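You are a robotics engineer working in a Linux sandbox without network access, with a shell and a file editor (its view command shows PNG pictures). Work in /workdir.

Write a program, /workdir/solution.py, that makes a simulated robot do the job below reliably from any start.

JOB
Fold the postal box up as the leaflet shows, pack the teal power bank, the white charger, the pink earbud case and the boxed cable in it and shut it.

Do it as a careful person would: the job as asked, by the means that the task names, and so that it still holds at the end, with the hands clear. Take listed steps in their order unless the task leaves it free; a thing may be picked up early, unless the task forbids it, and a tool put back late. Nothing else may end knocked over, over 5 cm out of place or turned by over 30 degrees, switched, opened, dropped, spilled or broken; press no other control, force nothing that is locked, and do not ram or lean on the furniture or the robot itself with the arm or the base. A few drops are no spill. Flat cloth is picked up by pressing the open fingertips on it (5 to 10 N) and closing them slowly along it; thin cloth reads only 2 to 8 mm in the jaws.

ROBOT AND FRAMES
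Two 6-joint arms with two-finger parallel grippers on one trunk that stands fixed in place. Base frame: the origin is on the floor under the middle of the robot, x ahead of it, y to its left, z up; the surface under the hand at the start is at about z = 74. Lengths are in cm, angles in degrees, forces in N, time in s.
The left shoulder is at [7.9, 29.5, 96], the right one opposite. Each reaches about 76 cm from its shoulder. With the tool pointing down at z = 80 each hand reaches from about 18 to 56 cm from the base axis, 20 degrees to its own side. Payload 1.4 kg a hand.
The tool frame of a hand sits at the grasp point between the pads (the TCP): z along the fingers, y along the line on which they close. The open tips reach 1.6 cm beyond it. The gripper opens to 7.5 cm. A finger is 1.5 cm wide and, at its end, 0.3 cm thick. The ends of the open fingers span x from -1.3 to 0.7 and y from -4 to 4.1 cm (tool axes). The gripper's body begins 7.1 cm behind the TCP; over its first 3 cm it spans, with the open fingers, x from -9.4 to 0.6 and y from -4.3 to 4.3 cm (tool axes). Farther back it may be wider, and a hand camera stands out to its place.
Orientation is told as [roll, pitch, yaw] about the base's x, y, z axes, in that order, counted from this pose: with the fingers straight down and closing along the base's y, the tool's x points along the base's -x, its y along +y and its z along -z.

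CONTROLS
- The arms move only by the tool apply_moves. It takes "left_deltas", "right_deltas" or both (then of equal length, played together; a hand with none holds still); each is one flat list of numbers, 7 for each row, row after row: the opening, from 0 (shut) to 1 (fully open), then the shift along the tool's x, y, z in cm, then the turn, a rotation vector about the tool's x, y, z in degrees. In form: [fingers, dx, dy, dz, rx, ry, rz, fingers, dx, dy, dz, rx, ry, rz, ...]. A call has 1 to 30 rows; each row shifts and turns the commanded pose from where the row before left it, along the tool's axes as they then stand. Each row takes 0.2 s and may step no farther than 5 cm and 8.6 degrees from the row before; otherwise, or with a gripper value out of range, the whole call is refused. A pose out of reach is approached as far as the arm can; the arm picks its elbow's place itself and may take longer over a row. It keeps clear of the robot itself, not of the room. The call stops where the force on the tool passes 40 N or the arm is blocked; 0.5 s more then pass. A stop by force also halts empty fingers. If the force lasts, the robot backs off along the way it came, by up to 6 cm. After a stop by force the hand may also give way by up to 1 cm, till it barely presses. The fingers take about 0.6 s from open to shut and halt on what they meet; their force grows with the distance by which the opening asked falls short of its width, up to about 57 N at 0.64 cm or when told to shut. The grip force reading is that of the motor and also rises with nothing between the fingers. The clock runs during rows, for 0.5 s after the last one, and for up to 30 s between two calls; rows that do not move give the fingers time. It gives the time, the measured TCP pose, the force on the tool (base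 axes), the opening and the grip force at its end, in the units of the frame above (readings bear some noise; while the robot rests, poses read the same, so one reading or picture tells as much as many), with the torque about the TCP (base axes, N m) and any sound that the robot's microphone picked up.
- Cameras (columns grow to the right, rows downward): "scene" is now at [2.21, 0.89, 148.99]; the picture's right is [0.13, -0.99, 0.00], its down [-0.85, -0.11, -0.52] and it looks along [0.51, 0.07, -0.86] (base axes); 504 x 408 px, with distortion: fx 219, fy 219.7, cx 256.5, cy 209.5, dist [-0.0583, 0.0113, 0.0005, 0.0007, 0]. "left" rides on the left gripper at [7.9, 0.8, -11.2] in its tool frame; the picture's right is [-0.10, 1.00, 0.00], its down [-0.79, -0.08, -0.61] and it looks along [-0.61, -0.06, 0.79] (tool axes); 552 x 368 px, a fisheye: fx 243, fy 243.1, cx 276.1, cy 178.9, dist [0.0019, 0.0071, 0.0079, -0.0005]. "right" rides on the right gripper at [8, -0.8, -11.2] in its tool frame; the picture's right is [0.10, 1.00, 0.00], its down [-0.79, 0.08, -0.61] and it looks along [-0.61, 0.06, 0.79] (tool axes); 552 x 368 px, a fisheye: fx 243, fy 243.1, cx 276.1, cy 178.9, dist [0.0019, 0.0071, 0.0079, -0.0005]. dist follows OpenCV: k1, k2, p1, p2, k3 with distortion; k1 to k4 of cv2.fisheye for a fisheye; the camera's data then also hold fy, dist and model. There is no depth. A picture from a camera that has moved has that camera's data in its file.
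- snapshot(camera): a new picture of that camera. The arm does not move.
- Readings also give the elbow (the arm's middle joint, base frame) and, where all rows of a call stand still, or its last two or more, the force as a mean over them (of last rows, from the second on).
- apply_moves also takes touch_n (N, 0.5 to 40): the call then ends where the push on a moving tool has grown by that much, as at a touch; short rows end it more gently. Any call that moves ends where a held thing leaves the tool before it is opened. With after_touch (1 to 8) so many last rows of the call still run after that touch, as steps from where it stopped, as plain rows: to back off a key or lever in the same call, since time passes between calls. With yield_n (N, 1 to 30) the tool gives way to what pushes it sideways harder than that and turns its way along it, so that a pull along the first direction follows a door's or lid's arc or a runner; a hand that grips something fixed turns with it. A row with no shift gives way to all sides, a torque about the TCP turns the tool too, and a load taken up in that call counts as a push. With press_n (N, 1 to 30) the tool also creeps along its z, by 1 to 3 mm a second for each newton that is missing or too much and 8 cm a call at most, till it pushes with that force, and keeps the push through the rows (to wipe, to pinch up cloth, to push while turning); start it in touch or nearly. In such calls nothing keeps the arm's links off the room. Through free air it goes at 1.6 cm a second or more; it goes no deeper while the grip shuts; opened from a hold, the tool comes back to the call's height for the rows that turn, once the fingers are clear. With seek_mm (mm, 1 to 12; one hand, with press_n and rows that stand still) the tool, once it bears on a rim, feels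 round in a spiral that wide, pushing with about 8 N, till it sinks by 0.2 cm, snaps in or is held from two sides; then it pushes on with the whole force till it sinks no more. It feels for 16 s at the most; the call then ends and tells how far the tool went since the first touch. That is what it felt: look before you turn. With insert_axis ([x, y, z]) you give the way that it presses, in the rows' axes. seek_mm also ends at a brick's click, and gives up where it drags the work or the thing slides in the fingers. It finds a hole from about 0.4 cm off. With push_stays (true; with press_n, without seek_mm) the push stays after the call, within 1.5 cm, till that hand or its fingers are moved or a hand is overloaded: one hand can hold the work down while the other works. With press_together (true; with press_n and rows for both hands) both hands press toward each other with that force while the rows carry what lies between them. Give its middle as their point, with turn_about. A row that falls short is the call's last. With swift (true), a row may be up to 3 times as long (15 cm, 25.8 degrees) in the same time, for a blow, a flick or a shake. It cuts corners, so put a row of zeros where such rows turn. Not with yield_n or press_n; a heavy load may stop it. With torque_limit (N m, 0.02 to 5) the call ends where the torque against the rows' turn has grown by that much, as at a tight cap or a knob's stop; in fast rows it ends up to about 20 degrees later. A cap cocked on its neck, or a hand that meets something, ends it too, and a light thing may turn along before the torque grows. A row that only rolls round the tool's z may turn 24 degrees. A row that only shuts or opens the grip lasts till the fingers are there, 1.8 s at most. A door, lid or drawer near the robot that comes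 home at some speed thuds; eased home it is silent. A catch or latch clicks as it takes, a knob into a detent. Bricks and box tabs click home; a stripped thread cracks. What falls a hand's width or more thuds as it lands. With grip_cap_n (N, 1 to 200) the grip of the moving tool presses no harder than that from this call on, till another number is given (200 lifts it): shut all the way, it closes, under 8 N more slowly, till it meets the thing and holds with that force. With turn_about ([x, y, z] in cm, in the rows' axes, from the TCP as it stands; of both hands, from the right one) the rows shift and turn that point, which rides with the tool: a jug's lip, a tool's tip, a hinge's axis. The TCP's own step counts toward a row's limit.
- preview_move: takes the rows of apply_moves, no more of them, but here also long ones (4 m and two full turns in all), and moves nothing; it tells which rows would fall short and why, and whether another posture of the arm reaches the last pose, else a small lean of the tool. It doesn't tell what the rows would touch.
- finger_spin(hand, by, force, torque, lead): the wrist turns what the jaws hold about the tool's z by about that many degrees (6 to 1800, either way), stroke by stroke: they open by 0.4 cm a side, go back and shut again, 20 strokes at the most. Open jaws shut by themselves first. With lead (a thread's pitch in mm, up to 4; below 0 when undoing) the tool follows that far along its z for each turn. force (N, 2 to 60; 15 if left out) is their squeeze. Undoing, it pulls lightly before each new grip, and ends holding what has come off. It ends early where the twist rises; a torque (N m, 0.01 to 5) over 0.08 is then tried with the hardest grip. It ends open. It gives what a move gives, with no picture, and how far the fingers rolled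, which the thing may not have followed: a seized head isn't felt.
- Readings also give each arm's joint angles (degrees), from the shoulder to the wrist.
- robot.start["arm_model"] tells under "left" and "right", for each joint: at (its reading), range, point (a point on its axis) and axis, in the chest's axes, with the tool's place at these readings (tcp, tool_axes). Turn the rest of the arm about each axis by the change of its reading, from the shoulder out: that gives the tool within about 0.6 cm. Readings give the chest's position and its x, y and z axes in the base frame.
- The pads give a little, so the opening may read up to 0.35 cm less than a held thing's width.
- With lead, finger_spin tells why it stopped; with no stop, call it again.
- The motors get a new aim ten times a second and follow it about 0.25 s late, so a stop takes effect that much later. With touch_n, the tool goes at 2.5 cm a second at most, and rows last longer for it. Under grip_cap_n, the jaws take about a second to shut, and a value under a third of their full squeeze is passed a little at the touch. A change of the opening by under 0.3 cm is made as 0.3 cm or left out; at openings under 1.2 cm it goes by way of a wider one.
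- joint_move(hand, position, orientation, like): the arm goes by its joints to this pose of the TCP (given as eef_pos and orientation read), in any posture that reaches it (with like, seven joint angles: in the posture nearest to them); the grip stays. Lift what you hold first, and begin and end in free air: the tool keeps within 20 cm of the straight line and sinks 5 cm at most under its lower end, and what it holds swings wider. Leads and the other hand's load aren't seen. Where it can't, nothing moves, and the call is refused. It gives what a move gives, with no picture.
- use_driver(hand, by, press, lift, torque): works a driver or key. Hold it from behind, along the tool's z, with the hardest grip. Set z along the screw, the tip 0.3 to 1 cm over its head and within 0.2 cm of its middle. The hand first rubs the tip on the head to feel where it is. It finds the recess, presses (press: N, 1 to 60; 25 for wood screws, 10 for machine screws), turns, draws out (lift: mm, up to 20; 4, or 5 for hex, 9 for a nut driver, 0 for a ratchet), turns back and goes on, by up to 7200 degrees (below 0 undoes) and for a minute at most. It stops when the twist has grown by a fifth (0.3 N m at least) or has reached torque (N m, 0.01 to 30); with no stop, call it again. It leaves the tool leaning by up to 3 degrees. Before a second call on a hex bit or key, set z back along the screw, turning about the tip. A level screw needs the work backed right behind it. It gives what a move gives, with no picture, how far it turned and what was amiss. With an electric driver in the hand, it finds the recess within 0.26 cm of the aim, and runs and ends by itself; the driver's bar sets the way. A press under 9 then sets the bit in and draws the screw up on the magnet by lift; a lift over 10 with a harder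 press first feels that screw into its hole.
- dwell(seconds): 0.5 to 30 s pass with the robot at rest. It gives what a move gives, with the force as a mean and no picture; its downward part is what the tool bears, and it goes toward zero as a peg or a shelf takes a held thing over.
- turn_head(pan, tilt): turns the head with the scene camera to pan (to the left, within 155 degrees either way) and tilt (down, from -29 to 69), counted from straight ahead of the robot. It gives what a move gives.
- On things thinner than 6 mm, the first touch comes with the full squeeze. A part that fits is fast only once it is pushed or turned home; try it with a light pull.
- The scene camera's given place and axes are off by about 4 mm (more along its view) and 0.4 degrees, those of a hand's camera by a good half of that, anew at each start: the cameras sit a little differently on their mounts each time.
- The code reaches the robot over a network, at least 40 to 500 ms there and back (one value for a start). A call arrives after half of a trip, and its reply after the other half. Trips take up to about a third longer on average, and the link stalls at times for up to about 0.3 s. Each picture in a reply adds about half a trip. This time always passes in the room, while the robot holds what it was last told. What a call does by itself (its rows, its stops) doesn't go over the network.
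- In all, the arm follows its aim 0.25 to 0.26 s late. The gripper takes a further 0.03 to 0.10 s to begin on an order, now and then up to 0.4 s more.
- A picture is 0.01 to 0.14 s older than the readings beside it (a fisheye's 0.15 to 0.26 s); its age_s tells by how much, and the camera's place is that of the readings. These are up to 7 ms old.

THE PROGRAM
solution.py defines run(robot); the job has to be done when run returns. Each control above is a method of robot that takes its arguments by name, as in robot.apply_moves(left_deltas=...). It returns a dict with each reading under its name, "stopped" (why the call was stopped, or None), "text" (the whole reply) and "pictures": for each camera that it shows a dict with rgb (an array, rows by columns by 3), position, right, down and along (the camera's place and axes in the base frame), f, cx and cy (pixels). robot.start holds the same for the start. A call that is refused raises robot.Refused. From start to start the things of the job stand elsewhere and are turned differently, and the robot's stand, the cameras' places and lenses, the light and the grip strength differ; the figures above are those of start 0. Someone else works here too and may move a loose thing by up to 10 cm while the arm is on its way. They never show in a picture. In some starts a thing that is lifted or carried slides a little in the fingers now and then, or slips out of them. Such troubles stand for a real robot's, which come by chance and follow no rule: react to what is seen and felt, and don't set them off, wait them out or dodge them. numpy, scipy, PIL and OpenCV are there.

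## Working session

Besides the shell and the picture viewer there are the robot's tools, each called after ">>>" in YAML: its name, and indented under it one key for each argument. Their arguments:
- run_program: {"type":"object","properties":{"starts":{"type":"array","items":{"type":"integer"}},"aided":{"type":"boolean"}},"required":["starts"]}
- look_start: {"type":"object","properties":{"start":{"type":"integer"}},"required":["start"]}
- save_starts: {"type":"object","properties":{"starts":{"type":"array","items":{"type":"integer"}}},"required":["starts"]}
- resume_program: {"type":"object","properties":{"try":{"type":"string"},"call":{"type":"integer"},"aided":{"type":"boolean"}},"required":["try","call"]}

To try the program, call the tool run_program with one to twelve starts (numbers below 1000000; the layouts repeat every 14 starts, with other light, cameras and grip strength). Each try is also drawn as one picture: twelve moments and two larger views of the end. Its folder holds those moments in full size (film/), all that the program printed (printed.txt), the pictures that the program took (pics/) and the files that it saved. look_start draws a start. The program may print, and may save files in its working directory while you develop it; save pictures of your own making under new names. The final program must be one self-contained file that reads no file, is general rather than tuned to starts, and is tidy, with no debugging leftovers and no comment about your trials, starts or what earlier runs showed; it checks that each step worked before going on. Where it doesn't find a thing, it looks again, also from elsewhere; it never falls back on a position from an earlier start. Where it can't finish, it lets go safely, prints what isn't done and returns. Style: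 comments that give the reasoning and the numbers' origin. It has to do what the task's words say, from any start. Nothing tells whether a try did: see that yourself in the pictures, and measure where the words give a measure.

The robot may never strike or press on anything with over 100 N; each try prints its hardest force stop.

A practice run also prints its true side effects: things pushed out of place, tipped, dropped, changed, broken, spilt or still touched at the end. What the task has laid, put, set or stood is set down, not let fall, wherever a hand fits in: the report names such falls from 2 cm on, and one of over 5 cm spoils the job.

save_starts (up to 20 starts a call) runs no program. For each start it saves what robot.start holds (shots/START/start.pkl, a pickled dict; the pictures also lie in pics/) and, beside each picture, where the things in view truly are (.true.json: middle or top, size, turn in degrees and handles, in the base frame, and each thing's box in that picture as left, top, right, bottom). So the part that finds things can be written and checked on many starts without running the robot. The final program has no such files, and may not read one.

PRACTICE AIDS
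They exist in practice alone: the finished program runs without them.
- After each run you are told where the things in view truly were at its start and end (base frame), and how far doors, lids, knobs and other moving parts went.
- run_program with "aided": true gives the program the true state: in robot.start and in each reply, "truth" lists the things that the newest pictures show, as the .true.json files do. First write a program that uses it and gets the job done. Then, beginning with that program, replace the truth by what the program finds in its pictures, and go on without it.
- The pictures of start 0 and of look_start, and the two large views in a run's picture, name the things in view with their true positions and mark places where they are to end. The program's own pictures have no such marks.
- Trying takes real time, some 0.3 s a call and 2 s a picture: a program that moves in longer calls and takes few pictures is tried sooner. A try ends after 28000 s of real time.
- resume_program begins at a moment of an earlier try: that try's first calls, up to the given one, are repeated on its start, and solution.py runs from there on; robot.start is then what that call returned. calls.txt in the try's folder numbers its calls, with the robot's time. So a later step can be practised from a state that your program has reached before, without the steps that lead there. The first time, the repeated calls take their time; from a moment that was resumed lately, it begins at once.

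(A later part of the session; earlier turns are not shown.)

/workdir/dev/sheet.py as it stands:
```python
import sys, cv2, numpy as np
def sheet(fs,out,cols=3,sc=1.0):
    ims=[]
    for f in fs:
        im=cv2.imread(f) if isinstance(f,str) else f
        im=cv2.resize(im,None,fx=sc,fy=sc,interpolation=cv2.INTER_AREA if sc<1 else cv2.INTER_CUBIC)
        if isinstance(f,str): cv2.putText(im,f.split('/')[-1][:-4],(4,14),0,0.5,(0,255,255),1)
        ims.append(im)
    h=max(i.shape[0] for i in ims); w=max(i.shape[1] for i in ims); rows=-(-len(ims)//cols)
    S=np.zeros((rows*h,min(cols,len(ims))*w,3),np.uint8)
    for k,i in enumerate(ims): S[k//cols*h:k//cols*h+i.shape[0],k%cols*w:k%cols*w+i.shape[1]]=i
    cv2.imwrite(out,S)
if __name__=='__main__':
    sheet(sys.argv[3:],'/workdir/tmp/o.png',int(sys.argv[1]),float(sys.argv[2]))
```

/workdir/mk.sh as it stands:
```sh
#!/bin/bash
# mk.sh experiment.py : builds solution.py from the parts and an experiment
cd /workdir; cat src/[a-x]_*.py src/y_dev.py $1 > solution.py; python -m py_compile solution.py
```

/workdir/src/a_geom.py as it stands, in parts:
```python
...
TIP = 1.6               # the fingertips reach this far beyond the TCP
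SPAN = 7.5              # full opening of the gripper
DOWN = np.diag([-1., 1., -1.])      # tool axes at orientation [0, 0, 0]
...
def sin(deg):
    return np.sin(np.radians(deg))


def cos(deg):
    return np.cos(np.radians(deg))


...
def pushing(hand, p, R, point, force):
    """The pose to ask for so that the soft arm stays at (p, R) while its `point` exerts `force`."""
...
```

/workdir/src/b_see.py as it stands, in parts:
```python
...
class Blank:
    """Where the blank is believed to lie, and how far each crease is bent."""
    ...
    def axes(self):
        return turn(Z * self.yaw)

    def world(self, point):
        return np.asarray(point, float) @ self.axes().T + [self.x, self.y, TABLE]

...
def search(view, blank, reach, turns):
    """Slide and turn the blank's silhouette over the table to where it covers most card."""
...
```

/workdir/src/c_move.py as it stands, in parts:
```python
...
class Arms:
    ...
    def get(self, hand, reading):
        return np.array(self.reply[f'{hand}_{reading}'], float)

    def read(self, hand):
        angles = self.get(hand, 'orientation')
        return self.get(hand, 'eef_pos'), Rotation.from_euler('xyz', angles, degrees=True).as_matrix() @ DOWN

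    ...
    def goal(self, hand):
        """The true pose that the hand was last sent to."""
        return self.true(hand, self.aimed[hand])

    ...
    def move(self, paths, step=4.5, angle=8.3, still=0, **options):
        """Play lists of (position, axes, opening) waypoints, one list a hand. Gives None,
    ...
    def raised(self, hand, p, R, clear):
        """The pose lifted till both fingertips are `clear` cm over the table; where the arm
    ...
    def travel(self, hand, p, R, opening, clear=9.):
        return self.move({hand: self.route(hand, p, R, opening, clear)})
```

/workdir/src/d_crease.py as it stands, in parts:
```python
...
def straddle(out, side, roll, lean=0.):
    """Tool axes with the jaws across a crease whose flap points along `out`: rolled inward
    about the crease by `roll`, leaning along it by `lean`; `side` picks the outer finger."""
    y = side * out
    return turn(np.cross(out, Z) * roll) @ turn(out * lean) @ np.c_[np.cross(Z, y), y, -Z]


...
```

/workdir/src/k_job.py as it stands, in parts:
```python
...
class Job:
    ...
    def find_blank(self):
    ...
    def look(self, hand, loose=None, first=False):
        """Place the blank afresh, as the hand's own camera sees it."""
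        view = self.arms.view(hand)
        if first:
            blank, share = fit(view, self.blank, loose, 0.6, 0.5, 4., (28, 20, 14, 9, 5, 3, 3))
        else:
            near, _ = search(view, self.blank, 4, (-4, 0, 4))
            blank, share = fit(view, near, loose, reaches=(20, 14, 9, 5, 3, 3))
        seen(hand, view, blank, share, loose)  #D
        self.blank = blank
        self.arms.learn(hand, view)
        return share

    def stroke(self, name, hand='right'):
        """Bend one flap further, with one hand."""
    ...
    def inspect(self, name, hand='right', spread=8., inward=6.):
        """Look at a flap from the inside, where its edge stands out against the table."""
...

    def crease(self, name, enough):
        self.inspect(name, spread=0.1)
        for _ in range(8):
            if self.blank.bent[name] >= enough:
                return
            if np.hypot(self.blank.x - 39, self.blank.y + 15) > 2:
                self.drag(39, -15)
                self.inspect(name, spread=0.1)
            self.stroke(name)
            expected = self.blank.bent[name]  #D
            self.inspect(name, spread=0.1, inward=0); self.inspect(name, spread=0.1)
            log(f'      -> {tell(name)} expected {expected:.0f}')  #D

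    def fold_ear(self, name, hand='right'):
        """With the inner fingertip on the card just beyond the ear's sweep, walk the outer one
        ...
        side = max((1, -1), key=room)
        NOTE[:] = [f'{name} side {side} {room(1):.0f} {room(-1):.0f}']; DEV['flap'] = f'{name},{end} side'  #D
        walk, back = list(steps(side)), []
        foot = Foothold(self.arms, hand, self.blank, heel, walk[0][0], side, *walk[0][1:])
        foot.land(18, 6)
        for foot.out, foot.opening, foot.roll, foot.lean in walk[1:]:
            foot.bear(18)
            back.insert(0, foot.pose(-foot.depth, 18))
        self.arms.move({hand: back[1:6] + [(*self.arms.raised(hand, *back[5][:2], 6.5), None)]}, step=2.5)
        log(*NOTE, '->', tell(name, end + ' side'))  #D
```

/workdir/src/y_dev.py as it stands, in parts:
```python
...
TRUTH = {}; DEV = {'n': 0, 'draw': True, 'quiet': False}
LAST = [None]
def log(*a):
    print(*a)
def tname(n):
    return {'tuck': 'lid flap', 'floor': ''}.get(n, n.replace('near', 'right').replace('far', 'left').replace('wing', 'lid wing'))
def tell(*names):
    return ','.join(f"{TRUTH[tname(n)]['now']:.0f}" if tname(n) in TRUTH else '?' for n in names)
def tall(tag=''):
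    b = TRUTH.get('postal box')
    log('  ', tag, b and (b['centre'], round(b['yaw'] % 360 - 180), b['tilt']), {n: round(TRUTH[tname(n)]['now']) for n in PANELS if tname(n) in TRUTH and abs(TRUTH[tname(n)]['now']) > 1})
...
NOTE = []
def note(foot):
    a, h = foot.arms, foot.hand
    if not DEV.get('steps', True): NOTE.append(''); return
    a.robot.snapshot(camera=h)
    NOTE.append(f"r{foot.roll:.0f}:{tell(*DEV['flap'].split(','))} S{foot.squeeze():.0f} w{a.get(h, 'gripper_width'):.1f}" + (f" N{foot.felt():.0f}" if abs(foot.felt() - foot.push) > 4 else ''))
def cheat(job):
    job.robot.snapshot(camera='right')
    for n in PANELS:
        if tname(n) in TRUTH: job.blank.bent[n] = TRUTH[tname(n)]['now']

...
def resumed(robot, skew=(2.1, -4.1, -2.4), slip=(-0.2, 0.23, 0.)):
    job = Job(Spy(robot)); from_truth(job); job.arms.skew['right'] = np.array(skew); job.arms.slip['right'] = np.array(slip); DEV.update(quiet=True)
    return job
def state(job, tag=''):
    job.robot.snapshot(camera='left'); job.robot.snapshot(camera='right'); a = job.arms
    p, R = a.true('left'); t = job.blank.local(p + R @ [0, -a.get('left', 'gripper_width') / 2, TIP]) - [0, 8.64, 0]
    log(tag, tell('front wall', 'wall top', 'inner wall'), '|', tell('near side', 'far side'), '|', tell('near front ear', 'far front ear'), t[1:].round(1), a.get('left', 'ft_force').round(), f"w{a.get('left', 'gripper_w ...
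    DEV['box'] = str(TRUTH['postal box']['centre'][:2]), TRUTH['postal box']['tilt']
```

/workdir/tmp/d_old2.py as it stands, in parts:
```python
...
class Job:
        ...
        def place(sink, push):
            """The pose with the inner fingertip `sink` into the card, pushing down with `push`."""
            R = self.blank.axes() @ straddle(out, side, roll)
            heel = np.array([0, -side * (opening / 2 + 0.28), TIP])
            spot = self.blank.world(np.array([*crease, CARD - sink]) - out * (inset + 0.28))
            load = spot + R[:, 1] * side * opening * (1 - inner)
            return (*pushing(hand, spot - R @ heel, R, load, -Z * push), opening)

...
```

>>> resume_program:
  try: "runs/059_start0"
  call: 975
  aided: true

```text
start 0: the program ran to its end; ended at 740 s after 42 calls; force stops 0; side effects: return box is still touched; picture: runs/060_start0/film.png
truly, at the start (base frame, cm): postal box middle [42.1, -12.9, 74.1], turned 176.0 degrees; teal power bank middle [62.7, 11.8, 75.7], turned 148.0 degrees; postal box inside top [42.0, -13.1, 74.3], turned 176.0 degrees; white charger middle [55.9, 16.0, 75.7], turned 148.0 degrees; pink earbud case middle [49.6, 20.0, 75.7], turned 148.0 degrees; boxed cable middle [42.8, 24.2, 75.6], turned 148.0 degrees; postal box right side middle [30.5, -12.1, 74.1], turned to 0.0 degrees (shut 90.0, open 0.0); postal box right front ear middle [31.3, -0.9, 74.1], turned to -0.0 degrees (shut 90.0, open 0.0); postal box front wall middle [42.8, -1.8, 74.1], turned to -0.0 degrees (shut 90.0, open 0.0); postal box wall top middle [43.0, 0.9, 74.1], turned to -0.0 degrees (shut 90.0, open 0.0); postal box inner wall middle [43.2, 3.6, 74.1], turned to 0.0 degrees (shut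 90.0, open 0.0); postal box right back ear middle [29.8, -23.1, 74.1], turned to 0.0 degrees (shut 90.0, open 0.0); postal box back wall middle [41.3, -23.9, 74.1], turned to -0.0 degrees (shut 90.0, open 0.0); work tray middle [52.9, 18.4, 74.3], turned 148.0 degrees; postal box left side middle [53.6, -13.7, 74.1], turned to 0.0 degrees (shut 90.0, open 0.0); postal box left front ear middle [54.4, -2.5, 74.1], turned to -0.0 degrees (shut 90.0, open 0.0)
truly, at the end (base frame, cm): postal box middle [37.8, -18.6, 74.1], turned 180.0 degrees; teal power bank middle [62.7, 11.8, 75.7], turned 148.0 degrees; postal box inside top [37.8, -18.7, 74.3], turned 180.0 degrees; white charger middle [55.9, 16.0, 75.7], turned 148.0 degrees; pink earbud case middle [49.6, 20.0, 75.7], turned 148.0 degrees; boxed cable middle [42.8, 24.2, 75.6], turned 148.0 degrees; postal box wall top middle [37.9, -10.2, 79.0], turned to 78.6 degrees (shut 90.0, open 0.0); postal box right side middle [28.6, -18.5, 76.6], turned to 88.6 degrees (shut 90.0, open 0.0); postal box right back ear middle [28.6, -29.5, 76.5], turned to 0.2 degrees (shut 90.0, open 0.0); postal box inner wall middle [37.9, -10.6, 76.7], turned to 100.4 degrees (shut 90.0, open 0.0); postal box front wall middle [37.9, -9.9, 76.6], turned to 89.5 degrees (shut 90.0, open 0.0); postal box right front ear middle [31.6, -10.2, 76.6], turned to 89.6 degrees (shut 90.0, open 0.0); postal box back wall middle [37.8, -29.6, 74.1], turned to 0.0 degrees (shut 90.0, open 0.0); postal box left front ear middle [44.2, -10.2, 76.6], turned to 89.6 degrees (shut 90.0, open 0.0); postal box left side middle [47.0, -18.6, 76.6], turned to 88.6 degrees (shut 90.0, open 0.0); postal box right lid wing middle [27.1, -40.4, 74.2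], turned to 0.3 degrees (shut 90.0, open 0.0)
truly, parts that move: postal box right side turns from 90 (shut) to 0 (open) degrees: 0 at the start, 0 to 91.9 on the way, 88.6 at the end; postal box right front ear turns from 90 (shut) to 0 (open) degrees: -0 at the start, -0 to 108.5 on the way, 89.6 at the end; postal box front wall turns from 90 (shut) to 0 (open) degrees: -0 at the start, -0 to 90.7 on the way, 89.5 at the end; postal box wall top turns from 90 (shut) to 0 (open) degrees: -0 at the start, -0 to 98.8 on the way, 78.6 at the end; postal box inner wall turns from 90 (shut) to 0 (open) degrees: 0 at the start, -0.6 to 108.3 on the way, 100.4 at the end; postal box right back ear turns from 90 (shut) to 0 (open) degrees: 0 at the start, 0 to 0.3 on the way, 0.2 at the end; postal box back wall turns from 90 (shut) to 0 (open) degrees: -0 at the start, -0 to 0.3 on the way, 0 at the end; postal box left side turns from 90 (shut) to 0 (open) degrees: 0 at the start, 0 to 92 on the way, 88.6 at the end
 90,60,7 | 92,90 | 90,90 [-2.5  6.4] [-1.  2.  5.] w4.0 g1 [37.7, -18.4] 0
(-3.0, 5.2) 90,97,10 | 92,90 | 90,90 [-2.7  4.6] [-2.  3.  6.] w4.0 g1
(-3.1, 4.2) 91,99,20 | 92,90 | 90,90 [-3.   3.9] [-1.  3.  9.] w3.5 g1
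(-3.1, 3.2) 90,98,40 | 92,90 | 90,90 [-3.4  2.7] [ 1. -1.  6.] w3.5 g0
(-3.1, 2) 90,98,50 | 92,90 | 90,90 [-3.3  1.3] [ 1. -3.  3.] w3.5 g1
(-3.1, 1) 90,98,48 | 91,90 | 90,90 [-3.4  0.4] [-1.  0.  6.] w3.5 g1
(-3.1, 0.5) 90,98,48 | 91,90 | 90,90 [-3.5  0.4] [ 1. -2. 14.] w3.5 g1
(-2.2, 0.8) 89,97,62 | 91,90 | 90,90 [-2.6  0.6] [ 2. -3.  4.] w2.5 g11 [37.8, -18.5] 0
   STOP run<<module><_run_code stopped in row 3 (left hand): the held thing left the tool; the commanded pose is now the measured one
(-1.6, 0.8) 90,70,108 | 88,88 | 90,90 [-1.7  0.7] [ 0. -0.  0.] w1.8 g0
(-1.2, 0.8) 90,70,108 | 88,88 | 90,90 [-1.5  0.7] [ 2. -2.  2.] w1.4 g0
   STOP run<<module><_run_code stopped in row 3 (left hand): the held thing left the tool; the commanded pose is now the measured one
(-0.8, 0.8) 90,77,102 | 89,89 | 90,90 [-1.2  0.6] [-2.  1. -1.] w0.9 g23
(-0.8, 0.8) 90,78,102 | 89,89 | 90,90 [-1.1  0.7] [-3.  1. -2.] w0.9 g23
off 90,79,100 | 89,89 | 90,90 [-1.9  7.8] [-2.  1. -1.] w3.0 g0 [37.8, -18.6] 0
```

```bash
cd /workdir; tail -2 runs/060_start0/calls.txt; ls runs/060_start0/pics | tail -4; cat > tmp/e.py <<'E'
def run(robot):
    job = resumed(robot); a = job.arms; a.skew['left'] = np.array([.9, -1., -1.6]); a.slip['left'] = np.array([-.1, 0, -.1]); job.blank = Blank(37.7, -18.9, -.7, job.blank.bent)
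    def at(o, z, lean, w, u=-2.5, finger=-1, F=0 * Z):
        R = job.blank.axes() @ straddle(Y, 1, -lean); pt = job.blank.world([u, 8.64 + o, z])
        return (*pushing('left', pt - R @ [0, finger * w / 2, TIP], R, pt, job.blank.axes() @ F), w)
    a.move({'left': [at(-.7, 6.5, 5, 0)]}, still=3)
    for z in (5.2, 4.6, 4.0, 3.5):
        a.move({'left': [at(-.7, z, 5, 0)]}, step=.5); state(job, z); print([l[:80] for l in a.reply['text'].split('\n') if ':' not in l or l.split(':')[0].split('_')[0] not in ('left', 'right', 'clock')][:6] if z == 4 else '')
    a.move({'left': [at(-.7, 7, 5, 0), at(-2, 11, 20, SPAN)]}); state(job, 'off')
    p, R = a.goal('right'); a.move({'right': [(p + 9 * Z, R, SPAN)]}); state(job, 'off')
E
./mk.sh tmp/e.py
```

```text
1016 740.0 s snapshot
1017 740.1 s snapshot
1075_left.json
1075_left.png
1076_right.json
1076_right.png
```

>>> resume_program:
  try: "runs/060_start0"
  call: 1017
  aided: true

```text
start 0: the program ran to its end; ended at 751 s after 22 calls; force stops 0; side effects: none; picture: runs/061_start0/film.png
truly, at the start (base frame, cm): postal box middle [42.1, -12.9, 74.1], turned 176.0 degrees; teal power bank middle [62.7, 11.8, 75.7], turned 148.0 degrees; postal box inside top [42.0, -13.1, 74.3], turned 176.0 degrees; white charger middle [55.9, 16.0, 75.7], turned 148.0 degrees; pink earbud case middle [49.6, 20.0, 75.7], turned 148.0 degrees; boxed cable middle [42.8, 24.2, 75.6], turned 148.0 degrees; postal box right side middle [30.5, -12.1, 74.1], turned to 0.0 degrees (shut 90.0, open 0.0); postal box right front ear middle [31.3, -0.9, 74.1], turned to -0.0 degrees (shut 90.0, open 0.0); postal box front wall middle [42.8, -1.8, 74.1], turned to -0.0 degrees (shut 90.0, open 0.0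); postal box wall top middle [43.0, 0.9, 74.1], turned to -0.0 degrees (shut 90.0, open 0.0); postal box inner wall middle [43.2, 3.6, 74.1], turned to 0.0 degrees (shut 90.0, open 0.0); postal box right back ear middle [29.8, -23.1, 74.1], turned to 0.0 degrees (shut 90.0, open 0.0); postal box back wall middle [41.3, -23.9, 74.1], turned to -0.0 degrees (shut 90.0, open 0.0); work tray middle [52.9, 18.4, 74.3], turned 148.0 degrees; postal box left side middle [53.6, -13.7, 74.1], turned to 0.0 degrees (shut 90.0, open 0.0); postal box left front ear middle [54.4, -2.5, 74.1], turned to -0.0 degrees (shut 90.0, open 0.0)
truly, at the end (base frame, cm): postal box middle [38.0, -18.6, 74.1], turned 180.0 degrees; teal power bank middle [62.7, 11.8, 75.7], turned 148.0 degrees; postal box inside top [38.0, -18.8, 74.3], turned 180.0 degrees; white charger middle [55.9, 16.0, 75.7], turned 148.0 degrees; pink earbud case middle [49.6, 20.0, 75.7], turned 148.0 degrees; boxed cable middle [42.8, 24.2, 75.6], turned 148.0 degrees; postal box wall top middle [38.0, -10.2, 79.0], turned to 82.8 degrees (shut 90.0, open 0.0); postal box front wall middle [38.0, -9.9, 76.6], turned to 89.4 degrees (shut 90.0, open 0.0); postal box inner wall middle [38.0, -10.6, 76.7], turned to 96.3 degrees (shut 90.0, open 0.0); postal box right front ear middle [31.8, -10.2, 76.6], turned to 89.6 degrees (shut 90.0, open 0.0); postal box right side middle [28.8, -18.5, 76.6], turned to 88.9 degrees (shut 90.0, open 0.0); postal box right back ear middle [28.7, -29.6, 76.5], turned to 0.2 degrees (shut 90.0, open 0.0); postal box back wall middle [37.9, -29.7, 74.2], turned to 0.1 degrees (shut 90.0, open 0.0); postal box left side middle [47.2, -18.7, 76.6], turned to 88.9 degrees (shut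 90.0, open 0.0); postal box right lid wing middle [27.3, -40.5, 74.2], turned to 0.3 degrees (shut 90.0, open 0.0); postal box left back ear middle [47.1, -29.7, 76.5], turned to -0.5 degrees (shut 90.0, open 0.0)
truly, parts that move: postal box right side turns from 90 (shut) to 0 (open) degrees: 0 at the start, 0 to 91.9 on the way, 88.9 at the end; postal box right front ear turns from 90 (shut) to 0 (open) degrees: -0 at the start, -0 to 90.8 on the way, 89.6 at the end; postal box front wall turns from 90 (shut) to 0 (open) degrees: -0 at the start, -0 to 90.6 on the way, 89.4 at the end; postal box wall top turns from 90 (shut) to 0 (open) degrees: -0 at the start, -0 to 98.8 on the way, 82.8 at the end; postal box inner wall turns from 90 (shut) to 0 (open) degrees: 0 at the start, 0 to 108.3 on the way, 96.3 at the end; postal box right back ear turns from 90 (shut) to 0 (open) degrees: 0 at the start, 0 to 0.2 on the way, 0.2 at the end; postal box back wall turns from 90 (shut) to 0 (open) degrees: -0 at the start, -0 to 0.3 on the way, 0.1 at the end; postal box left side turns from 90 (shut) to 0 (open) degrees: 0 at the start, 0 to 90.1 on the way, 88.9 at the end
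   HEARD heard: click, click
5.2 90,81,98 | 89,89 | 90,90 [-0.5  5.5] [ 3. -1.  4.] w0.0 g44 [37.8, -18.6] 0

4.6 90,81,98 | 89,89 | 90,90 [-0.6  5.4] [ 3. -2. 10.] w0.0 g44

4.0 90,82,97 | 89,89 | 91,90 [-0.7  5.3] [ 3.  1. 15.] w0.0 g44
["left joints allow a turn about the tool's z of: [30.0, -60.0]", 'chest position: [-0.01, -0.01, 96.0]', 'chest axes: [[1.0, 0.0, 0.0001], [0.0, 1.0, -0.0001], [-0.0001, 0.0001, 1.0]]', 'head pan, tilt: [7.5, 58.8]', 'stops so far: 1, the hardest at 40 N']
3.5 90,83,96 | 89,89 | 91,90 [-0.7  5.1] [-1.  4. 16.] w0.0 g44

off 89,83,96 | 89,89 | 90,90 [-1.8 10.9] [ 1. -1. -1.] w7.5 g0
off 89,83,96 | 89,89 | 90,90 [-1.7 10.9] [ 2. -1. -0.] w7.5 g0 [38.0, -18.6] 0
```

```bash
cd /workdir; python - <<'E'
s=open('src/k_job.py').read()
s=s.replace("""        self.arms.move({hand: back[1:6] + [(*self.arms.raised(hand, *back[5][:2], 6.5), None)]}, step=2.5)""",
"""        # let the ear follow the finger back: a flap that snaps free overshoots by some 12 degrees
        self.arms.move({hand: back[1:8] + [(*self.arms.raised(hand, *back[7][:2], 6.5), None)]}, step=2.5)""")
s=s.replace("""    def crease(self, name, enough):""","""    def place(self, x, y, yaw, hand='right'):
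        \"\"\"Move and turn the blank by its raised near side.\"\"\"
        angle = self.blank.bent['near side']

        def grip(blank, rise, opening):
            R = blank.axes() @ straddle(-X, 1, angle - 90)
            return blank.world([-9.15 - 3.6 * cos(angle), -2, 3.6 * sin(angle)]) + rise * Z, R, opening

        goal = Blank(x, y, yaw, self.blank.bent)
        self.arms.travel(hand, *grip(self.blank, 3.5, 3.), clear=6)
        self.arms.move({hand: [grip(self.blank, 0, 3.)]}, step=1.5)
        self.arms.move({hand: [grip(self.blank, 0, 0)]}, still=3)
        self.arms.move({hand: [grip(self.blank, 0.3, 0), grip(goal, 0.3, 0), grip(goal, 0, 0)]}, step=1.5, angle=3)
        self.arms.move({hand: [grip(goal, 0, 3.)]}, still=2)
        self.arms.move({hand: [grip(goal, 4.5, 3.)]}, step=2.5)
        self.blank = goal

    def crease(self, name, enough):""")
open('src/k_job.py','w').write(s)
E
tail -1 runs/061_start0/calls.txt
cat > tmp/e.py <<'E'
def run(robot):
    job = resumed(robot); a = job.arms; DEV['steps'] = False
    a.move({'left': [(np.array([33., 21, 95]), DOWN, SPAN)]})
    job.inspect('near side', spread=0.1)
    job.place(39, -13, -5); job.inspect('near side', spread=0.1); tall()
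    for n in ('near back ear', 'far back ear'):
        job.inspect(n.split()[0] + ' side', spread=0.1, inward=9)
        job.fold_ear(n)
    for name in ('tuck', 'near wing', 'far wing'):
        job.inspect(name, spread=0.1)
        for _ in range(7):
            if job.blank.bent[name] > 70: DEV['steps'] = True
            job.stroke(name); DEV['steps'] = False; job.inspect(name, spread=0.1); log('   ->', tell(name), TRUTH['postal box']['centre'] if 'postal box' in TRUTH else '')
            if job.blank.bent[name] > 90: break
    job.find_blank(); tall()
E
python - <<'E'
s=open('/workdir/src/y_dev.py').read()
s=s.replace("    if not DEV.get('steps', True): NOTE.append(''); return\n","    if not DEV.get('steps', True): NOTE.append(''); return\n").replace("    print(*a)\n","    print(*[x for x in a if not (isinstance(x, str) and (x == '' or x[0] in '~(' and not DEV.get('steps', True)))])\n")
open('/workdir/src/y_dev.py','w').write(s)
E
./mk.sh tmp/e.py
```

```text
1039 750.5 s snapshot
```

>>> resume_program:
  try: "runs/061_start0"
  call: 1039
  aided: true

```text
start 0: the program ran to its end; ended at 1334 s after 574 calls; force stops 0; side effects: none; picture: runs/062_start0/film.png
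truly, at the start (base frame, cm): postal box middle [42.1, -12.9, 74.1], turned 176.0 degrees; teal power bank middle [62.7, 11.8, 75.7], turned 148.0 degrees; postal box inside top [42.0, -13.1, 74.3], turned 176.0 degrees; white charger middle [55.9, 16.0, 75.7], turned 148.0 degrees; pink earbud case middle [49.6, 20.0, 75.7], turned 148.0 degrees; boxed cable middle [42.8, 24.2, 75.6], turned 148.0 degrees; postal box right side middle [30.5, -12.1, 74.1], turned to 0.0 degrees (shut 90.0, open 0.0); postal box right front ear middle [31.3, -0.9, 74.1], turned to -0.0 degrees (shut 90.0, open 0.0); postal box front wall middle [42.8, -1.8, 74.1], turned to -0.0 degrees (shut 90.0, open 0.0); postal box wall top middle [43.0, 0.9, 74.1], turned to -0.0 degrees (shut 90.0, open 0.0); postal box inner wall middle [43.2, 3.6, 74.1], turned to 0.0 degrees (shut 90.0, open 0.0); postal box right back ear middle [29.8, -23.1, 74.1], turned to 0.0 degrees (shut 90.0, open 0.0); postal box back wall middle [41.3, -23.9, 74.1], turned to -0.0 degrees (shut 90.0, open 0.0); work tray middle [52.9, 18.4, 74.3], turned 148.0 degrees; postal box left side middle [53.6, -13.7, 74.1], turned to 0.0 degrees (shut 90.0, open 0.0); postal box left front ear middle [54.4, -2.5, 74.1], turned to -0.0 degrees (shut 90.0, open 0.0)
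truly, at the end (base frame, cm): postal box middle [36.3, -10.6, 74.2], turned 171.0 degrees; teal power bank middle [62.7, 11.8, 75.7], turned 148.0 degrees; postal box inside top [36.3, -10.8, 74.3], turned 171.0 degrees; white charger middle [55.9, 16.0, 75.7], turned 148.0 degrees; pink earbud case middle [49.6, 20.0, 75.7], turned 148.0 degrees; boxed cable middle [42.8, 24.2, 75.6], turned 148.0 degrees; postal box left lid wing middle [41.2, -33.6, 76.0], turned to 100.8 degrees (shut 90.0, open 0.0); postal box lid middle [33.0, -32.0, 74.1], turned to 0.0 degrees (shut 90.0, open 0.0); postal box lid flap middle [31.5, -42.0, 74.2], turned to 0.4 degrees (shut 90.0, open 0.0); postal box right lid wing middle [24.7, -31.0, 76.0], turned to 100.4 degrees (shut 90.0, open 0.0); postal box back wall middle [34.6, -21.6, 74.2], turned to -0.0 degrees (shut 90.0, open 0.0); postal box left back ear middle [41.4, -20.2, 76.6], turned to 82.8 degrees (shut 90.0, open 0.0); postal box right back ear middle [28.4, -18.6, 76.6], turned to 72.6 degrees (shut 90.0, open 0.0); postal box left side middle [45.4, -12.0, 76.6], turned to 88.8 degrees (shut 90.0, open 0.0); postal box right side middle [27.2, -9.2, 76.6], turned to 88.8 degrees (shut 90.0, open 0.0); postal box wall top middle [37.6, -2.4, 79.0], turned to 83.0 degrees (shut 90.0, open 0.0)
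truly, parts that move: postal box right side turns from 90 (shut) to 0 (open) degrees: 0 at the start, 0 to 89 on the way, 88.8 at the end; postal box right front ear turns from 90 (shut) to 0 (open) degrees: -0 at the start, -0 to 90.8 on the way, 89.6 at the end; postal box front wall turns from 90 (shut) to 0 (open) degrees: -0 at the start, -0 to 90.5 on the way, 89.4 at the end; postal box wall top turns from 90 (shut) to 0 (open) degrees: -0 at the start, -0 to 83 on the way, 83 at the end; postal box inner wall turns from 90 (shut) to 0 (open) degrees: 0 at the start, 0 to 100.4 on the way, 96.2 at the end; postal box right back ear turns from 90 (shut) to 0 (open) degrees: 0 at the start, 0 to 144.5 on the way, 72.6 at the end; postal box back wall turns from 90 (shut) to 0 (open) degrees: -0 at the start, -0.2 to 0.1 on the way, -0 at the end; postal box left side turns from 90 (shut) to 0 (open) degrees: 0 at the start, 0 to 88.9 on the way, 88.8 at the end
0, 74.2]
tuck from 0.0 d1.0 z-1.0 peak 0
  v9 r 0.49 at 39.4,-6.2,-7 err[ 1.4  5.6 -3.1] [ 5.7 -4.9 -1.2] [-0.2  0.2  0.6] tuck 0/0
   -> 0 [38.0, -11.8, 74.2]
tuck from 0.2 d1.0 z-0.7 peak 0
  v10 r 0.32 at 42.7,-2.6,-2 err[4.8 8.7 1.9] [ 6.2 -5.9 -1.6] [-0.2  0.2  0.7] tuck 0/-0
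   -> -0 [37.9, -11.3, 74.2]
tuck from 0.0 d1.0 z-0.9 peak 0
  v11 r 0.47 at 38.7,-7.1,-6 err[ 0.9  3.9 -2.1] [ 4.6 -4.7 -1.6] [-0.2  0.2  0.4] tuck 0/0
   -> 0 [37.8, -11.0, 74.2]
tuck from 0.2 d1.0 z-0.6 peak 0
  v12 r 0.28 at 42.8,-2.9,-4 err[5.1 8.  0.5] [ 5.6 -5.1 -1.5] [-0.1  0.2  0.5] tuck 0/0
   -> 0 [37.7, -10.9, 74.2]
  v13 r 0.33 at 38.0,-4.5,-4 err[0.3 6.4 0.3] [ 6.4 -3.6 -2.2] [-0.1  0.2  0.5] near wing 0/0
near wing from 0.5 d1.0 z-0.6 peak 0
   -> 1 [37.8, -11.1, 74.2]
near wing from 0.7 d1.0 z-0.4 peak 32
   -> 10 [37.7, -11.1, 74.2]
near wing from 10.4 d3.1 z0.1 peak 86
   -> 27 [37.8, -11.1, 74.2]
near wing from 26.7 d3.4 z0.0 peak 86
   -> 36 [37.7, -11.1, 74.2]
near wing from 36.1 d3.7 z0.0 peak 154
   -> 82 [37.4, -11.2, 74.2]
near wing from 81.5 d4.9 z-0.3 r10:82 S2 w6.1~82; r18:93 S4 w5.8~92; r26:102 S5 w5.4~101; r29:108 S4 w5.1~107; r29:113 S3 w4.7~112; r29:117 S4 w4.4~117; r29:123 S5 w4.1~124; r28:130 S5 w3.8~132; r27:137 S5 w3.4~140; r24:146 S1 w3.0~149; r18:156 S1 w2.7~159; r12:162 S-2 w2.7~167; r6:170 S-4 w2.7~174; r5:172 S6 w2.5~175; r3:172 S-3 w2.4~177; r2:172 S-3 w2.4~178; peak 178
   -> 101 [37.2, -11.3, 74.2]
far wing from 0.6 d1.0 z0.0 peak 25
   -> 7 [37.2, -11.3, 74.2]
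far wing from 6.6 d1.0 z0.0 peak 31
   -> 7 [37.3, -11.3, 74.2]
far wing from 7.1 d1.0 z0.0 peak 39
   -> 19 [37.1, -11.1, 74.2]
far wing from 19.0 d3.2 z0.0 peak 86
   -> 32 [36.8, -10.8, 74.2]
far wing from 32.1 d3.6 z0.0 peak 86
   -> 36 [36.6, -10.7, 74.2]
far wing from 35.9 d3.7 z0.0 peak 154
   -> 81 [36.3, -10.7, 74.2]
far wing from 81.3 d4.9 z0.0 r10:84 S-1 w6.0~82; r18:94 S-0 w5.8 N11~92; r26:104 S1 w5.4~101; r29:109 S1 w5.1 N12~107; r29:114 S3 w4.7~112; r29:118 S3 w4.4~117; r29:124 S5 w4.1~124; r28:130 S5 w3.8~132; r27:139 S1 w3.4~140; r24:146 S3 w3.0~149; r18:156 S3 w2.7 N27~159; r12:163 S1 w2.7~167; r6:171 S-2 w2.7 N28~174; r5:172 S8 w2.5 N26~175; r3:172 S-1 w2.4 N27~177; r2:172 S-2 w2.4 N27~178; peak 178
   -> 101 [36.3, -10.6, 74.2]
   ([36.3, -10.6, 74.2], -9, 0) {'front wall': 89, 'wall top': 83, 'inner wall': 96, 'near side': 89, 'near front ear': 90, 'near back ear': 73, 'near wing': 100, 'far side': 89, 'far front ear': 90, 'far back ear': 83, 'far wing': 101}
```

```bash
cd /workdir; head -14 runs/062_start0/printed.txt | cut -c1-220; python dev/sheet.py 3 0.8 runs/062_start0/v00{2,4,5,6,7,8}.jpg
```

```text
  v2 r 0.44 at 38.2,-16.2,-4 err[-0.3 -3.3  0.6] [ 2.  -2.5 -2.4] [-0.2  0.2  0.4] near side 89/89
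   ([38.5, -12.9, 74.2], -5, 0) {'front wall': 89, 'wall top': 83, 'inner wall': 96, 'near side': 89, 'near front ear': 90, 'far side': 89}
near back ear side 1 8 -38 z0.0 -> 73,89
far back ear side 1 9 -36 z0.2 -> 84,89
  v5 r 0.21 at 42.5,-6.9,-4 err[4.3 5.4 1.3] [ 0.4 -5.3 -1.3] [-0.2  0.2  0.1] tuck 0/0
tuck from 0.0 d1.0 z0.0 peak 0
  v6 r 0.17 at 44.1,-3.0,-8 err[ 6.   9.2 -3.4] [ 2.1 -6.8 -0.8] [-0.2  0.2  0.4] tuck 0/0
   -> 0 [38.1, -12.2, 74.2]
tuck from 0.2 d1.0 z-0.4 peak 0
  v7 r 0.47 at 39.9,-6.2,-7 err[ 1.8  5.8 -2.3] [ 5.4 -5.6 -1. ] [-0.2  0.2  1. ] tuck 0/0
   -> 0 [38.1, -12.0, 74.2]
tuck from 0.2 d1.0 z-1.1 peak 0
  v8 r 0.27 at 42.8,-3.3,-3 err[4.8 8.7 1.9] [ 6.2 -6.2 -1.4] [-0.2  0.2  0.9] tuck 0/0
   -> 0 [38.0, -12.0, 74.2]
```

View /workdir/tmp/o.png

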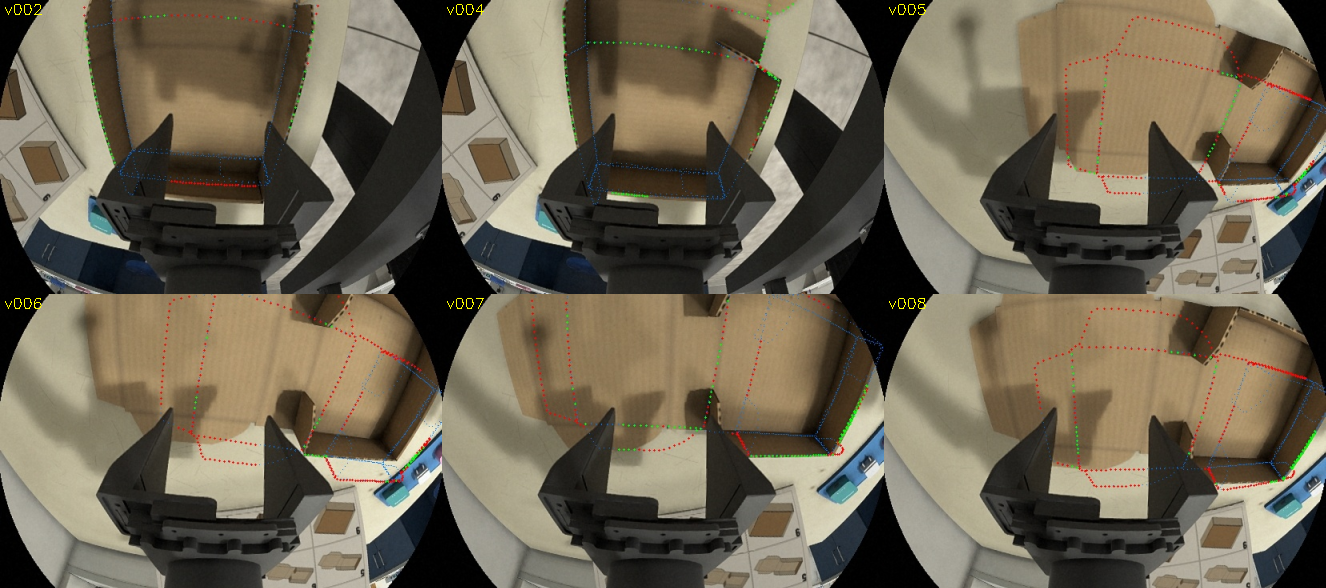

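```bash
cd /workdir; python - <<'E'
s=open('src/k_job.py').read()
s=s.replace("""            near, _ = search(view, self.blank, 4, (-4, 0, 4))
""","""            near, _ = search(view, self.blank, 4, (-4, 0, 4))
            if 'postal box' in TRUTH: near = Blank(*TRUTH['postal box']['centre'][:2], TRUTH['postal box']['yaw'] % 360 - 180, self.blank.bent)  #D
""")
open('src/k_job.py','w').write(s)
s=open('src/y_dev.py').read()
s=s.replace("""def cheat(job):
    job.robot.snapshot(camera='right')
""","""def cheat(job):
    job.robot.snapshot(camera='right'); job.robot.snapshot(camera='scene')
""").replace("def log(*a):\n","def log(*a):\n    a = [x.round(1) if isinstance(x, np.ndarray) else x for x in a]\n")
open('src/y_dev.py','w').write(s)
E
tail -1 runs/062_start0/calls.txt
cat > tmp/e.py <<'E'
def run(robot):
    job = resumed(robot); a = job.arms; DEV['steps'] = False
    job.blank.bent.update({'front wall': 89, 'wall top': 83, 'inner wall': 96, 'near front ear': 90, 'far front ear': 90})
    job.inspect('near side', spread=0.1)
    job.place(40, -13, 0); job.inspect('near side', spread=0.1); tall()
    for name in ('tuck',):
        job.inspect(name, spread=0.1)
        for _ in range(7):
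            job.stroke(name); job.inspect(name, spread=0.1); log('   ->', tell(name), TRUTH['postal box']['centre'])
            if job.blank.bent[name] > 90: break
    job.find_blank(); tall()
E
./mk.sh tmp/e.py
```

```text
1613 1334.1 s snapshot
```

>>> resume_program:
  try: "runs/062_start0"
  call: 1613
  aided: true

```text
start 0: the program ran to its end; ended at 1473 s after 133 calls; force stops 0; side effects: none; picture: runs/063_start0/film.png
truly, at the start (base frame, cm): postal box middle [42.1, -12.9, 74.1], turned 176.0 degrees; teal power bank middle [62.7, 11.8, 75.7], turned 148.0 degrees; postal box inside top [42.0, -13.1, 74.3], turned 176.0 degrees; white charger middle [55.9, 16.0, 75.7], turned 148.0 degrees; pink earbud case middle [49.6, 20.0, 75.7], turned 148.0 degrees; boxed cable middle [42.8, 24.2, 75.6], turned 148.0 degrees; postal box right side middle [30.5, -12.1, 74.1], turned to 0.0 degrees (shut 90.0, open 0.0); postal box right front ear middle [31.3, -0.9, 74.1], turned to -0.0 degrees (shut 90.0, open 0.0); postal box front wall middle [42.8, -1.8, 74.1], turned to -0.0 degrees (shut 90.0, open 0.0); postal box wall top middle [43.0, 0.9, 74.1], turned to -0.0 degrees (shut 90.0, open 0.0); postal box inner wall middle [43.2, 3.6, 74.1], turned to 0.0 degrees (shut 90.0, open 0.0); postal box right back ear middle [29.8, -23.1, 74.1], turned to 0.0 degrees (shut 90.0, open 0.0); postal box back wall middle [41.3, -23.9, 74.1], turned to -0.0 degrees (shut 90.0, open 0.0); work tray middle [52.9, 18.4, 74.3], turned 148.0 degrees; postal box left side middle [53.6, -13.7, 74.1], turned to 0.0 degrees (shut 90.0, open 0.0); postal box left front ear middle [54.4, -2.5, 74.1], turned to -0.0 degrees (shut 90.0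, open 0.0)
truly, at the end (base frame, cm): postal box middle [38.8, -12.9, 74.2], turned 179.0 degrees; teal power bank middle [62.7, 11.8, 75.7], turned 148.0 degrees; postal box inside top [38.8, -13.1, 74.3], turned 179.0 degrees; white charger middle [55.9, 16.0, 75.7], turned 148.0 degrees; pink earbud case middle [49.6, 20.0, 75.7], turned 148.0 degrees; boxed cable middle [42.8, 24.2, 75.6], turned 148.0 degrees; postal box lid middle [38.4, -34.5, 74.1], turned to 0.0 degrees (shut 90.0, open 0.0); postal box lid flap middle [38.3, -42.5, 76.1], turned to 92.6 degrees (shut 90.0, open 0.0); postal box right lid wing middle [30.1, -34.7, 76.0], turned to 100.3 degrees (shut 90.0, open 0.0); postal box left lid wing middle [47.4, -35.0, 76.0], turned to 81.0 degrees (shut 90.0, open 0.0); postal box back wall middle [38.6, -24.0, 74.2], turned to -0.0 degrees (shut 90.0, open 0.0); postal box right back ear middle [32.0, -21.9, 76.6], turned to 72.4 degrees (shut 90.0, open 0.0); postal box left back ear middle [45.2, -21.7, 76.6], turned to 82.6 degrees (shut 90.0, open 0.0); postal box left side middle [48.0, -13.0, 76.6], turned to 88.8 degrees (shut 90.0, open 0.0); postal box right side middle [29.6, -12.7, 76.6], turned to 88.8 degrees (shut 90.0, open 0.0); work tray middle [52.9, 18.4, 74.3], turned 148.0 degrees
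truly, parts that move: postal box right side turns from 90 (shut) to 0 (open) degrees: 0 at the start, 0 to 89 on the way, 88.8 at the end; postal box right front ear turns from 90 (shut) to 0 (open) degrees: -0 at the start, -0 to 89.6 on the way, 89.6 at the end; postal box front wall turns from 90 (shut) to 0 (open) degrees: -0 at the start, -0 to 89.4 on the way, 89.4 at the end; postal box wall top turns from 90 (shut) to 0 (open) degrees: -0 at the start, -0 to 83 on the way, 83 at the end; postal box inner wall turns from 90 (shut) to 0 (open) degrees: 0 at the start, 0 to 96.3 on the way, 96.1 at the end; postal box right back ear turns from 90 (shut) to 0 (open) degrees: 0 at the start, 0 to 144.5 on the way, 72.4 at the end; postal box back wall turns from 90 (shut) to 0 (open) degrees: -0 at the start, -0.9 to 0.1 on the way, -0 at the end; postal box left side turns from 90 (shut) to 0 (open) degrees: 0 at the start, 0 to 88.9 on the way, 88.8 at the end
   ([39.3, -12.7, 74.2], 0, 0) {'front wall': 89, 'wall top': 83, 'inner wall': 96, 'near side': 89, 'near front ear': 90, 'near back ear': 72, 'near wing': 100, 'far side': 89, 'far back ear': 83, 'far wing': 101}
tuck from 0.4 d1.0 z0.1 peak 29
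   -> 12 [39.3, -12.8, 74.2]
tuck from 11.6 d3.0 z0.2 peak 86
   -> 32 [38.8, -12.5, 74.2]
tuck from 31.8 d3.4 z0.2 peak 152
   -> 80 [38.8, -12.7, 74.2]
tuck from 79.9 d5.0 z0.2 peak 171
   -> 93 [38.8, -12.9, 74.2]
   ([38.8, -12.9, 74.2], -1, 0) {'front wall': 89, 'wall top': 83, 'inner wall': 96, 'tuck': 93, 'near side': 89, 'near front ear': 90, 'near back ear': 72, 'near wing': 100, 'far side': 89, 'far back ear': 83, 'far wing': 81}
```

```bash
cd /workdir; python - <<'E'
s=open('src/k_job.py').read()
s=s.replace("""        self.arms.move({hand: back[1:8] + [""","""        for q in back[1:8] * DEV['steps']: self.arms.move({hand: [q]}); note(foot)  #D
        self.arms.move({hand: back[1:8] * (not DEV['steps']) + [""")
open('src/k_job.py','w').write(s)
E
tail -1 runs/063_start0/calls.txt
cat > tmp/e.py <<'E'
def run(robot):
    job = resumed(robot); a = job.arms; DEV['steps'] = False
    job.blank.bent.update({'front wall': 89, 'wall top': 83, 'inner wall': 96, 'near front ear': 90, 'far front ear': 90})
    job.inspect('near side', spread=0.1)
    job.place(39.7, -13, -5); job.inspect('near side', spread=0.1, inward=9); DEV['steps'] = True
    job.fold_ear('near back ear'); DEV['steps'] = False
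    job.inspect('far wing', spread=0.1); job.stroke('far wing'); job.inspect('far wing', spread=0.1); tall()
E
./mk.sh tmp/e.py
```

```text
1746 1473.1 s snapshot
```

>>> resume_program:
  try: "runs/063_start0"
  call: 1746
  aided: true

```text
start 0: the program ran to its end; ended at 1560 s after 92 calls; force stops 0; side effects: none; picture: runs/064_start0/film.png
truly, at the start (base frame, cm): postal box middle [42.1, -12.9, 74.1], turned 176.0 degrees; teal power bank middle [62.7, 11.8, 75.7], turned 148.0 degrees; postal box inside top [42.0, -13.1, 74.3], turned 176.0 degrees; white charger middle [55.9, 16.0, 75.7], turned 148.0 degrees; pink earbud case middle [49.6, 20.0, 75.7], turned 148.0 degrees; boxed cable middle [42.8, 24.2, 75.6], turned 148.0 degrees; postal box right side middle [30.5, -12.1, 74.1], turned to 0.0 degrees (shut 90.0, open 0.0); postal box right front ear middle [31.3, -0.9, 74.1], turned to -0.0 degrees (shut 90.0, open 0.0); postal box front wall middle [42.8, -1.8, 74.1], turned to -0.0 degrees (shut 90.0, open 0.0); postal box wall top middle [43.0, 0.9, 74.1], turned to -0.0 degrees (shut 90.0, open 0.0); postal box inner wall middle [43.2, 3.6, 74.1], turned to 0.0 degrees (shut 90.0, open 0.0); postal box right back ear middle [29.8, -23.1, 74.1], turned to 0.0 degrees (shut 90.0, open 0.0); postal box back wall middle [41.3, -23.9, 74.1], turned to -0.0 degrees (shut 90.0, open 0.0); work tray middle [52.9, 18.4, 74.3], turned 148.0 degrees; postal box left side middle [53.6, -13.7, 74.1], turned to 0.0 degrees (shut 90.0, open 0.0); postal box left front ear middle [54.4, -2.5, 74.1], turned to -0.0 degrees (shut 90.0, open 0.0)
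truly, at the end (base frame, cm): postal box middle [38.7, -12.2, 74.2], turned 175.0 degrees; teal power bank middle [62.7, 11.8, 75.7], turned 148.0 degrees; postal box inside top [38.7, -12.4, 74.3], turned 175.0 degrees; white charger middle [55.9, 16.0, 75.7], turned 148.0 degrees; pink earbud case middle [49.6, 20.0, 75.7], turned 148.0 degrees; boxed cable middle [42.8, 24.2, 75.6], turned 148.0 degrees; postal box left lid wing middle [44.8, -34.8, 76.0], turned to 102.8 degrees (shut 90.0, open 0.0); postal box lid middle [36.6, -33.7, 74.1], turned to 0.0 degrees (shut 90.0, open 0.0); postal box lid flap middle [35.9, -41.8, 76.1], turned to 91.0 degrees (shut 90.0, open 0.0); postal box right lid wing middle [28.3, -33.3, 76.0], turned to 100.3 degrees (shut 90.0, open 0.0); postal box back wall middle [37.6, -23.2, 74.2], turned to -0.0 degrees (shut 90.0, open 0.0); postal box left back ear middle [44.3, -21.5, 76.6], turned to 82.5 degrees (shut 90.0, open 0.0); postal box right back ear middle [31.2, -20.6, 76.6], turned to 73.5 degrees (shut 90.0, open 0.0); postal box left side middle [47.8, -13.1, 76.6], turned to 88.8 degrees (shut 90.0, open 0.0); postal box right side middle [29.5, -11.3, 76.6], turned to 88.8 degrees (shut 90.0, open 0.0); work tray middle [52.9, 18.4, 74.3], turned 148.0 degrees
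truly, parts that move: postal box right side turns from 90 (shut) to 0 (open) degrees: 0 at the start, 0 to 88.8 on the way, 88.8 at the end; postal box right front ear turns from 90 (shut) to 0 (open) degrees: -0 at the start, -0 to 89.6 on the way, 89.6 at the end; postal box front wall turns from 90 (shut) to 0 (open) degrees: -0 at the start, -0 to 89.4 on the way, 89.4 at the end; postal box wall top turns from 90 (shut) to 0 (open) degrees: -0 at the start, -0 to 83 on the way, 83 at the end; postal box inner wall turns from 90 (shut) to 0 (open) degrees: 0 at the start, 0 to 96.1 on the way, 96.1 at the end; postal box right back ear turns from 90 (shut) to 0 (open) degrees: 0 at the start, 0 to 132.2 on the way, 73.5 at the end; postal box back wall turns from 90 (shut) to 0 (open) degrees: -0 at the start, -0.9 to -0 on the way, -0 at the end; postal box left side turns from 90 (shut) to 0 (open) degrees: 0 at the start, 0 to 88.8 on the way, 88.8 at the end
near back ear side 1 6 -37 z0.0 r2:72,89 S-3 w6.6 N22 r2:72,89 S-1 w5.6 r2:72,89 S-1 w4.5 r2:72,89 S0 w3.5 r3:72,89 S-2 w2.7 r7:72,89 S-0 w2.4 N10 r10:83,89 S-0 w2.9 N6 r13:93,89 S2 w3.8 r15:102,89 S-2 w4.6 r17:111,89 S1 w5.6 r18:120,89 S1 w6.3 r19:132,89 S-1 w7.2 r19:120,89 S2 w6.3 N24 r19:112,89 S3 w5.6 r19:103,89 S2 w4.7 r19:94,89 S1 w3.7 r19:83,89 S-3 w2.8 N5 r19:74,89 S1 w2.4 N6 r19:74,89 S1 w2.7 N7 -> 74,89
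far wing from 81.1 d4.9 z0.1 peak 178
   ([38.7, -12.2, 74.2], -5, 0) {'front wall': 89, 'wall top': 83, 'inner wall': 96, 'tuck': 91, 'near side': 89, 'near front ear': 90, 'near back ear': 74, 'near wing': 100, 'far side': 89, 'far front ear': 90, 'far back ear': 82, 'far wing': 103}
```

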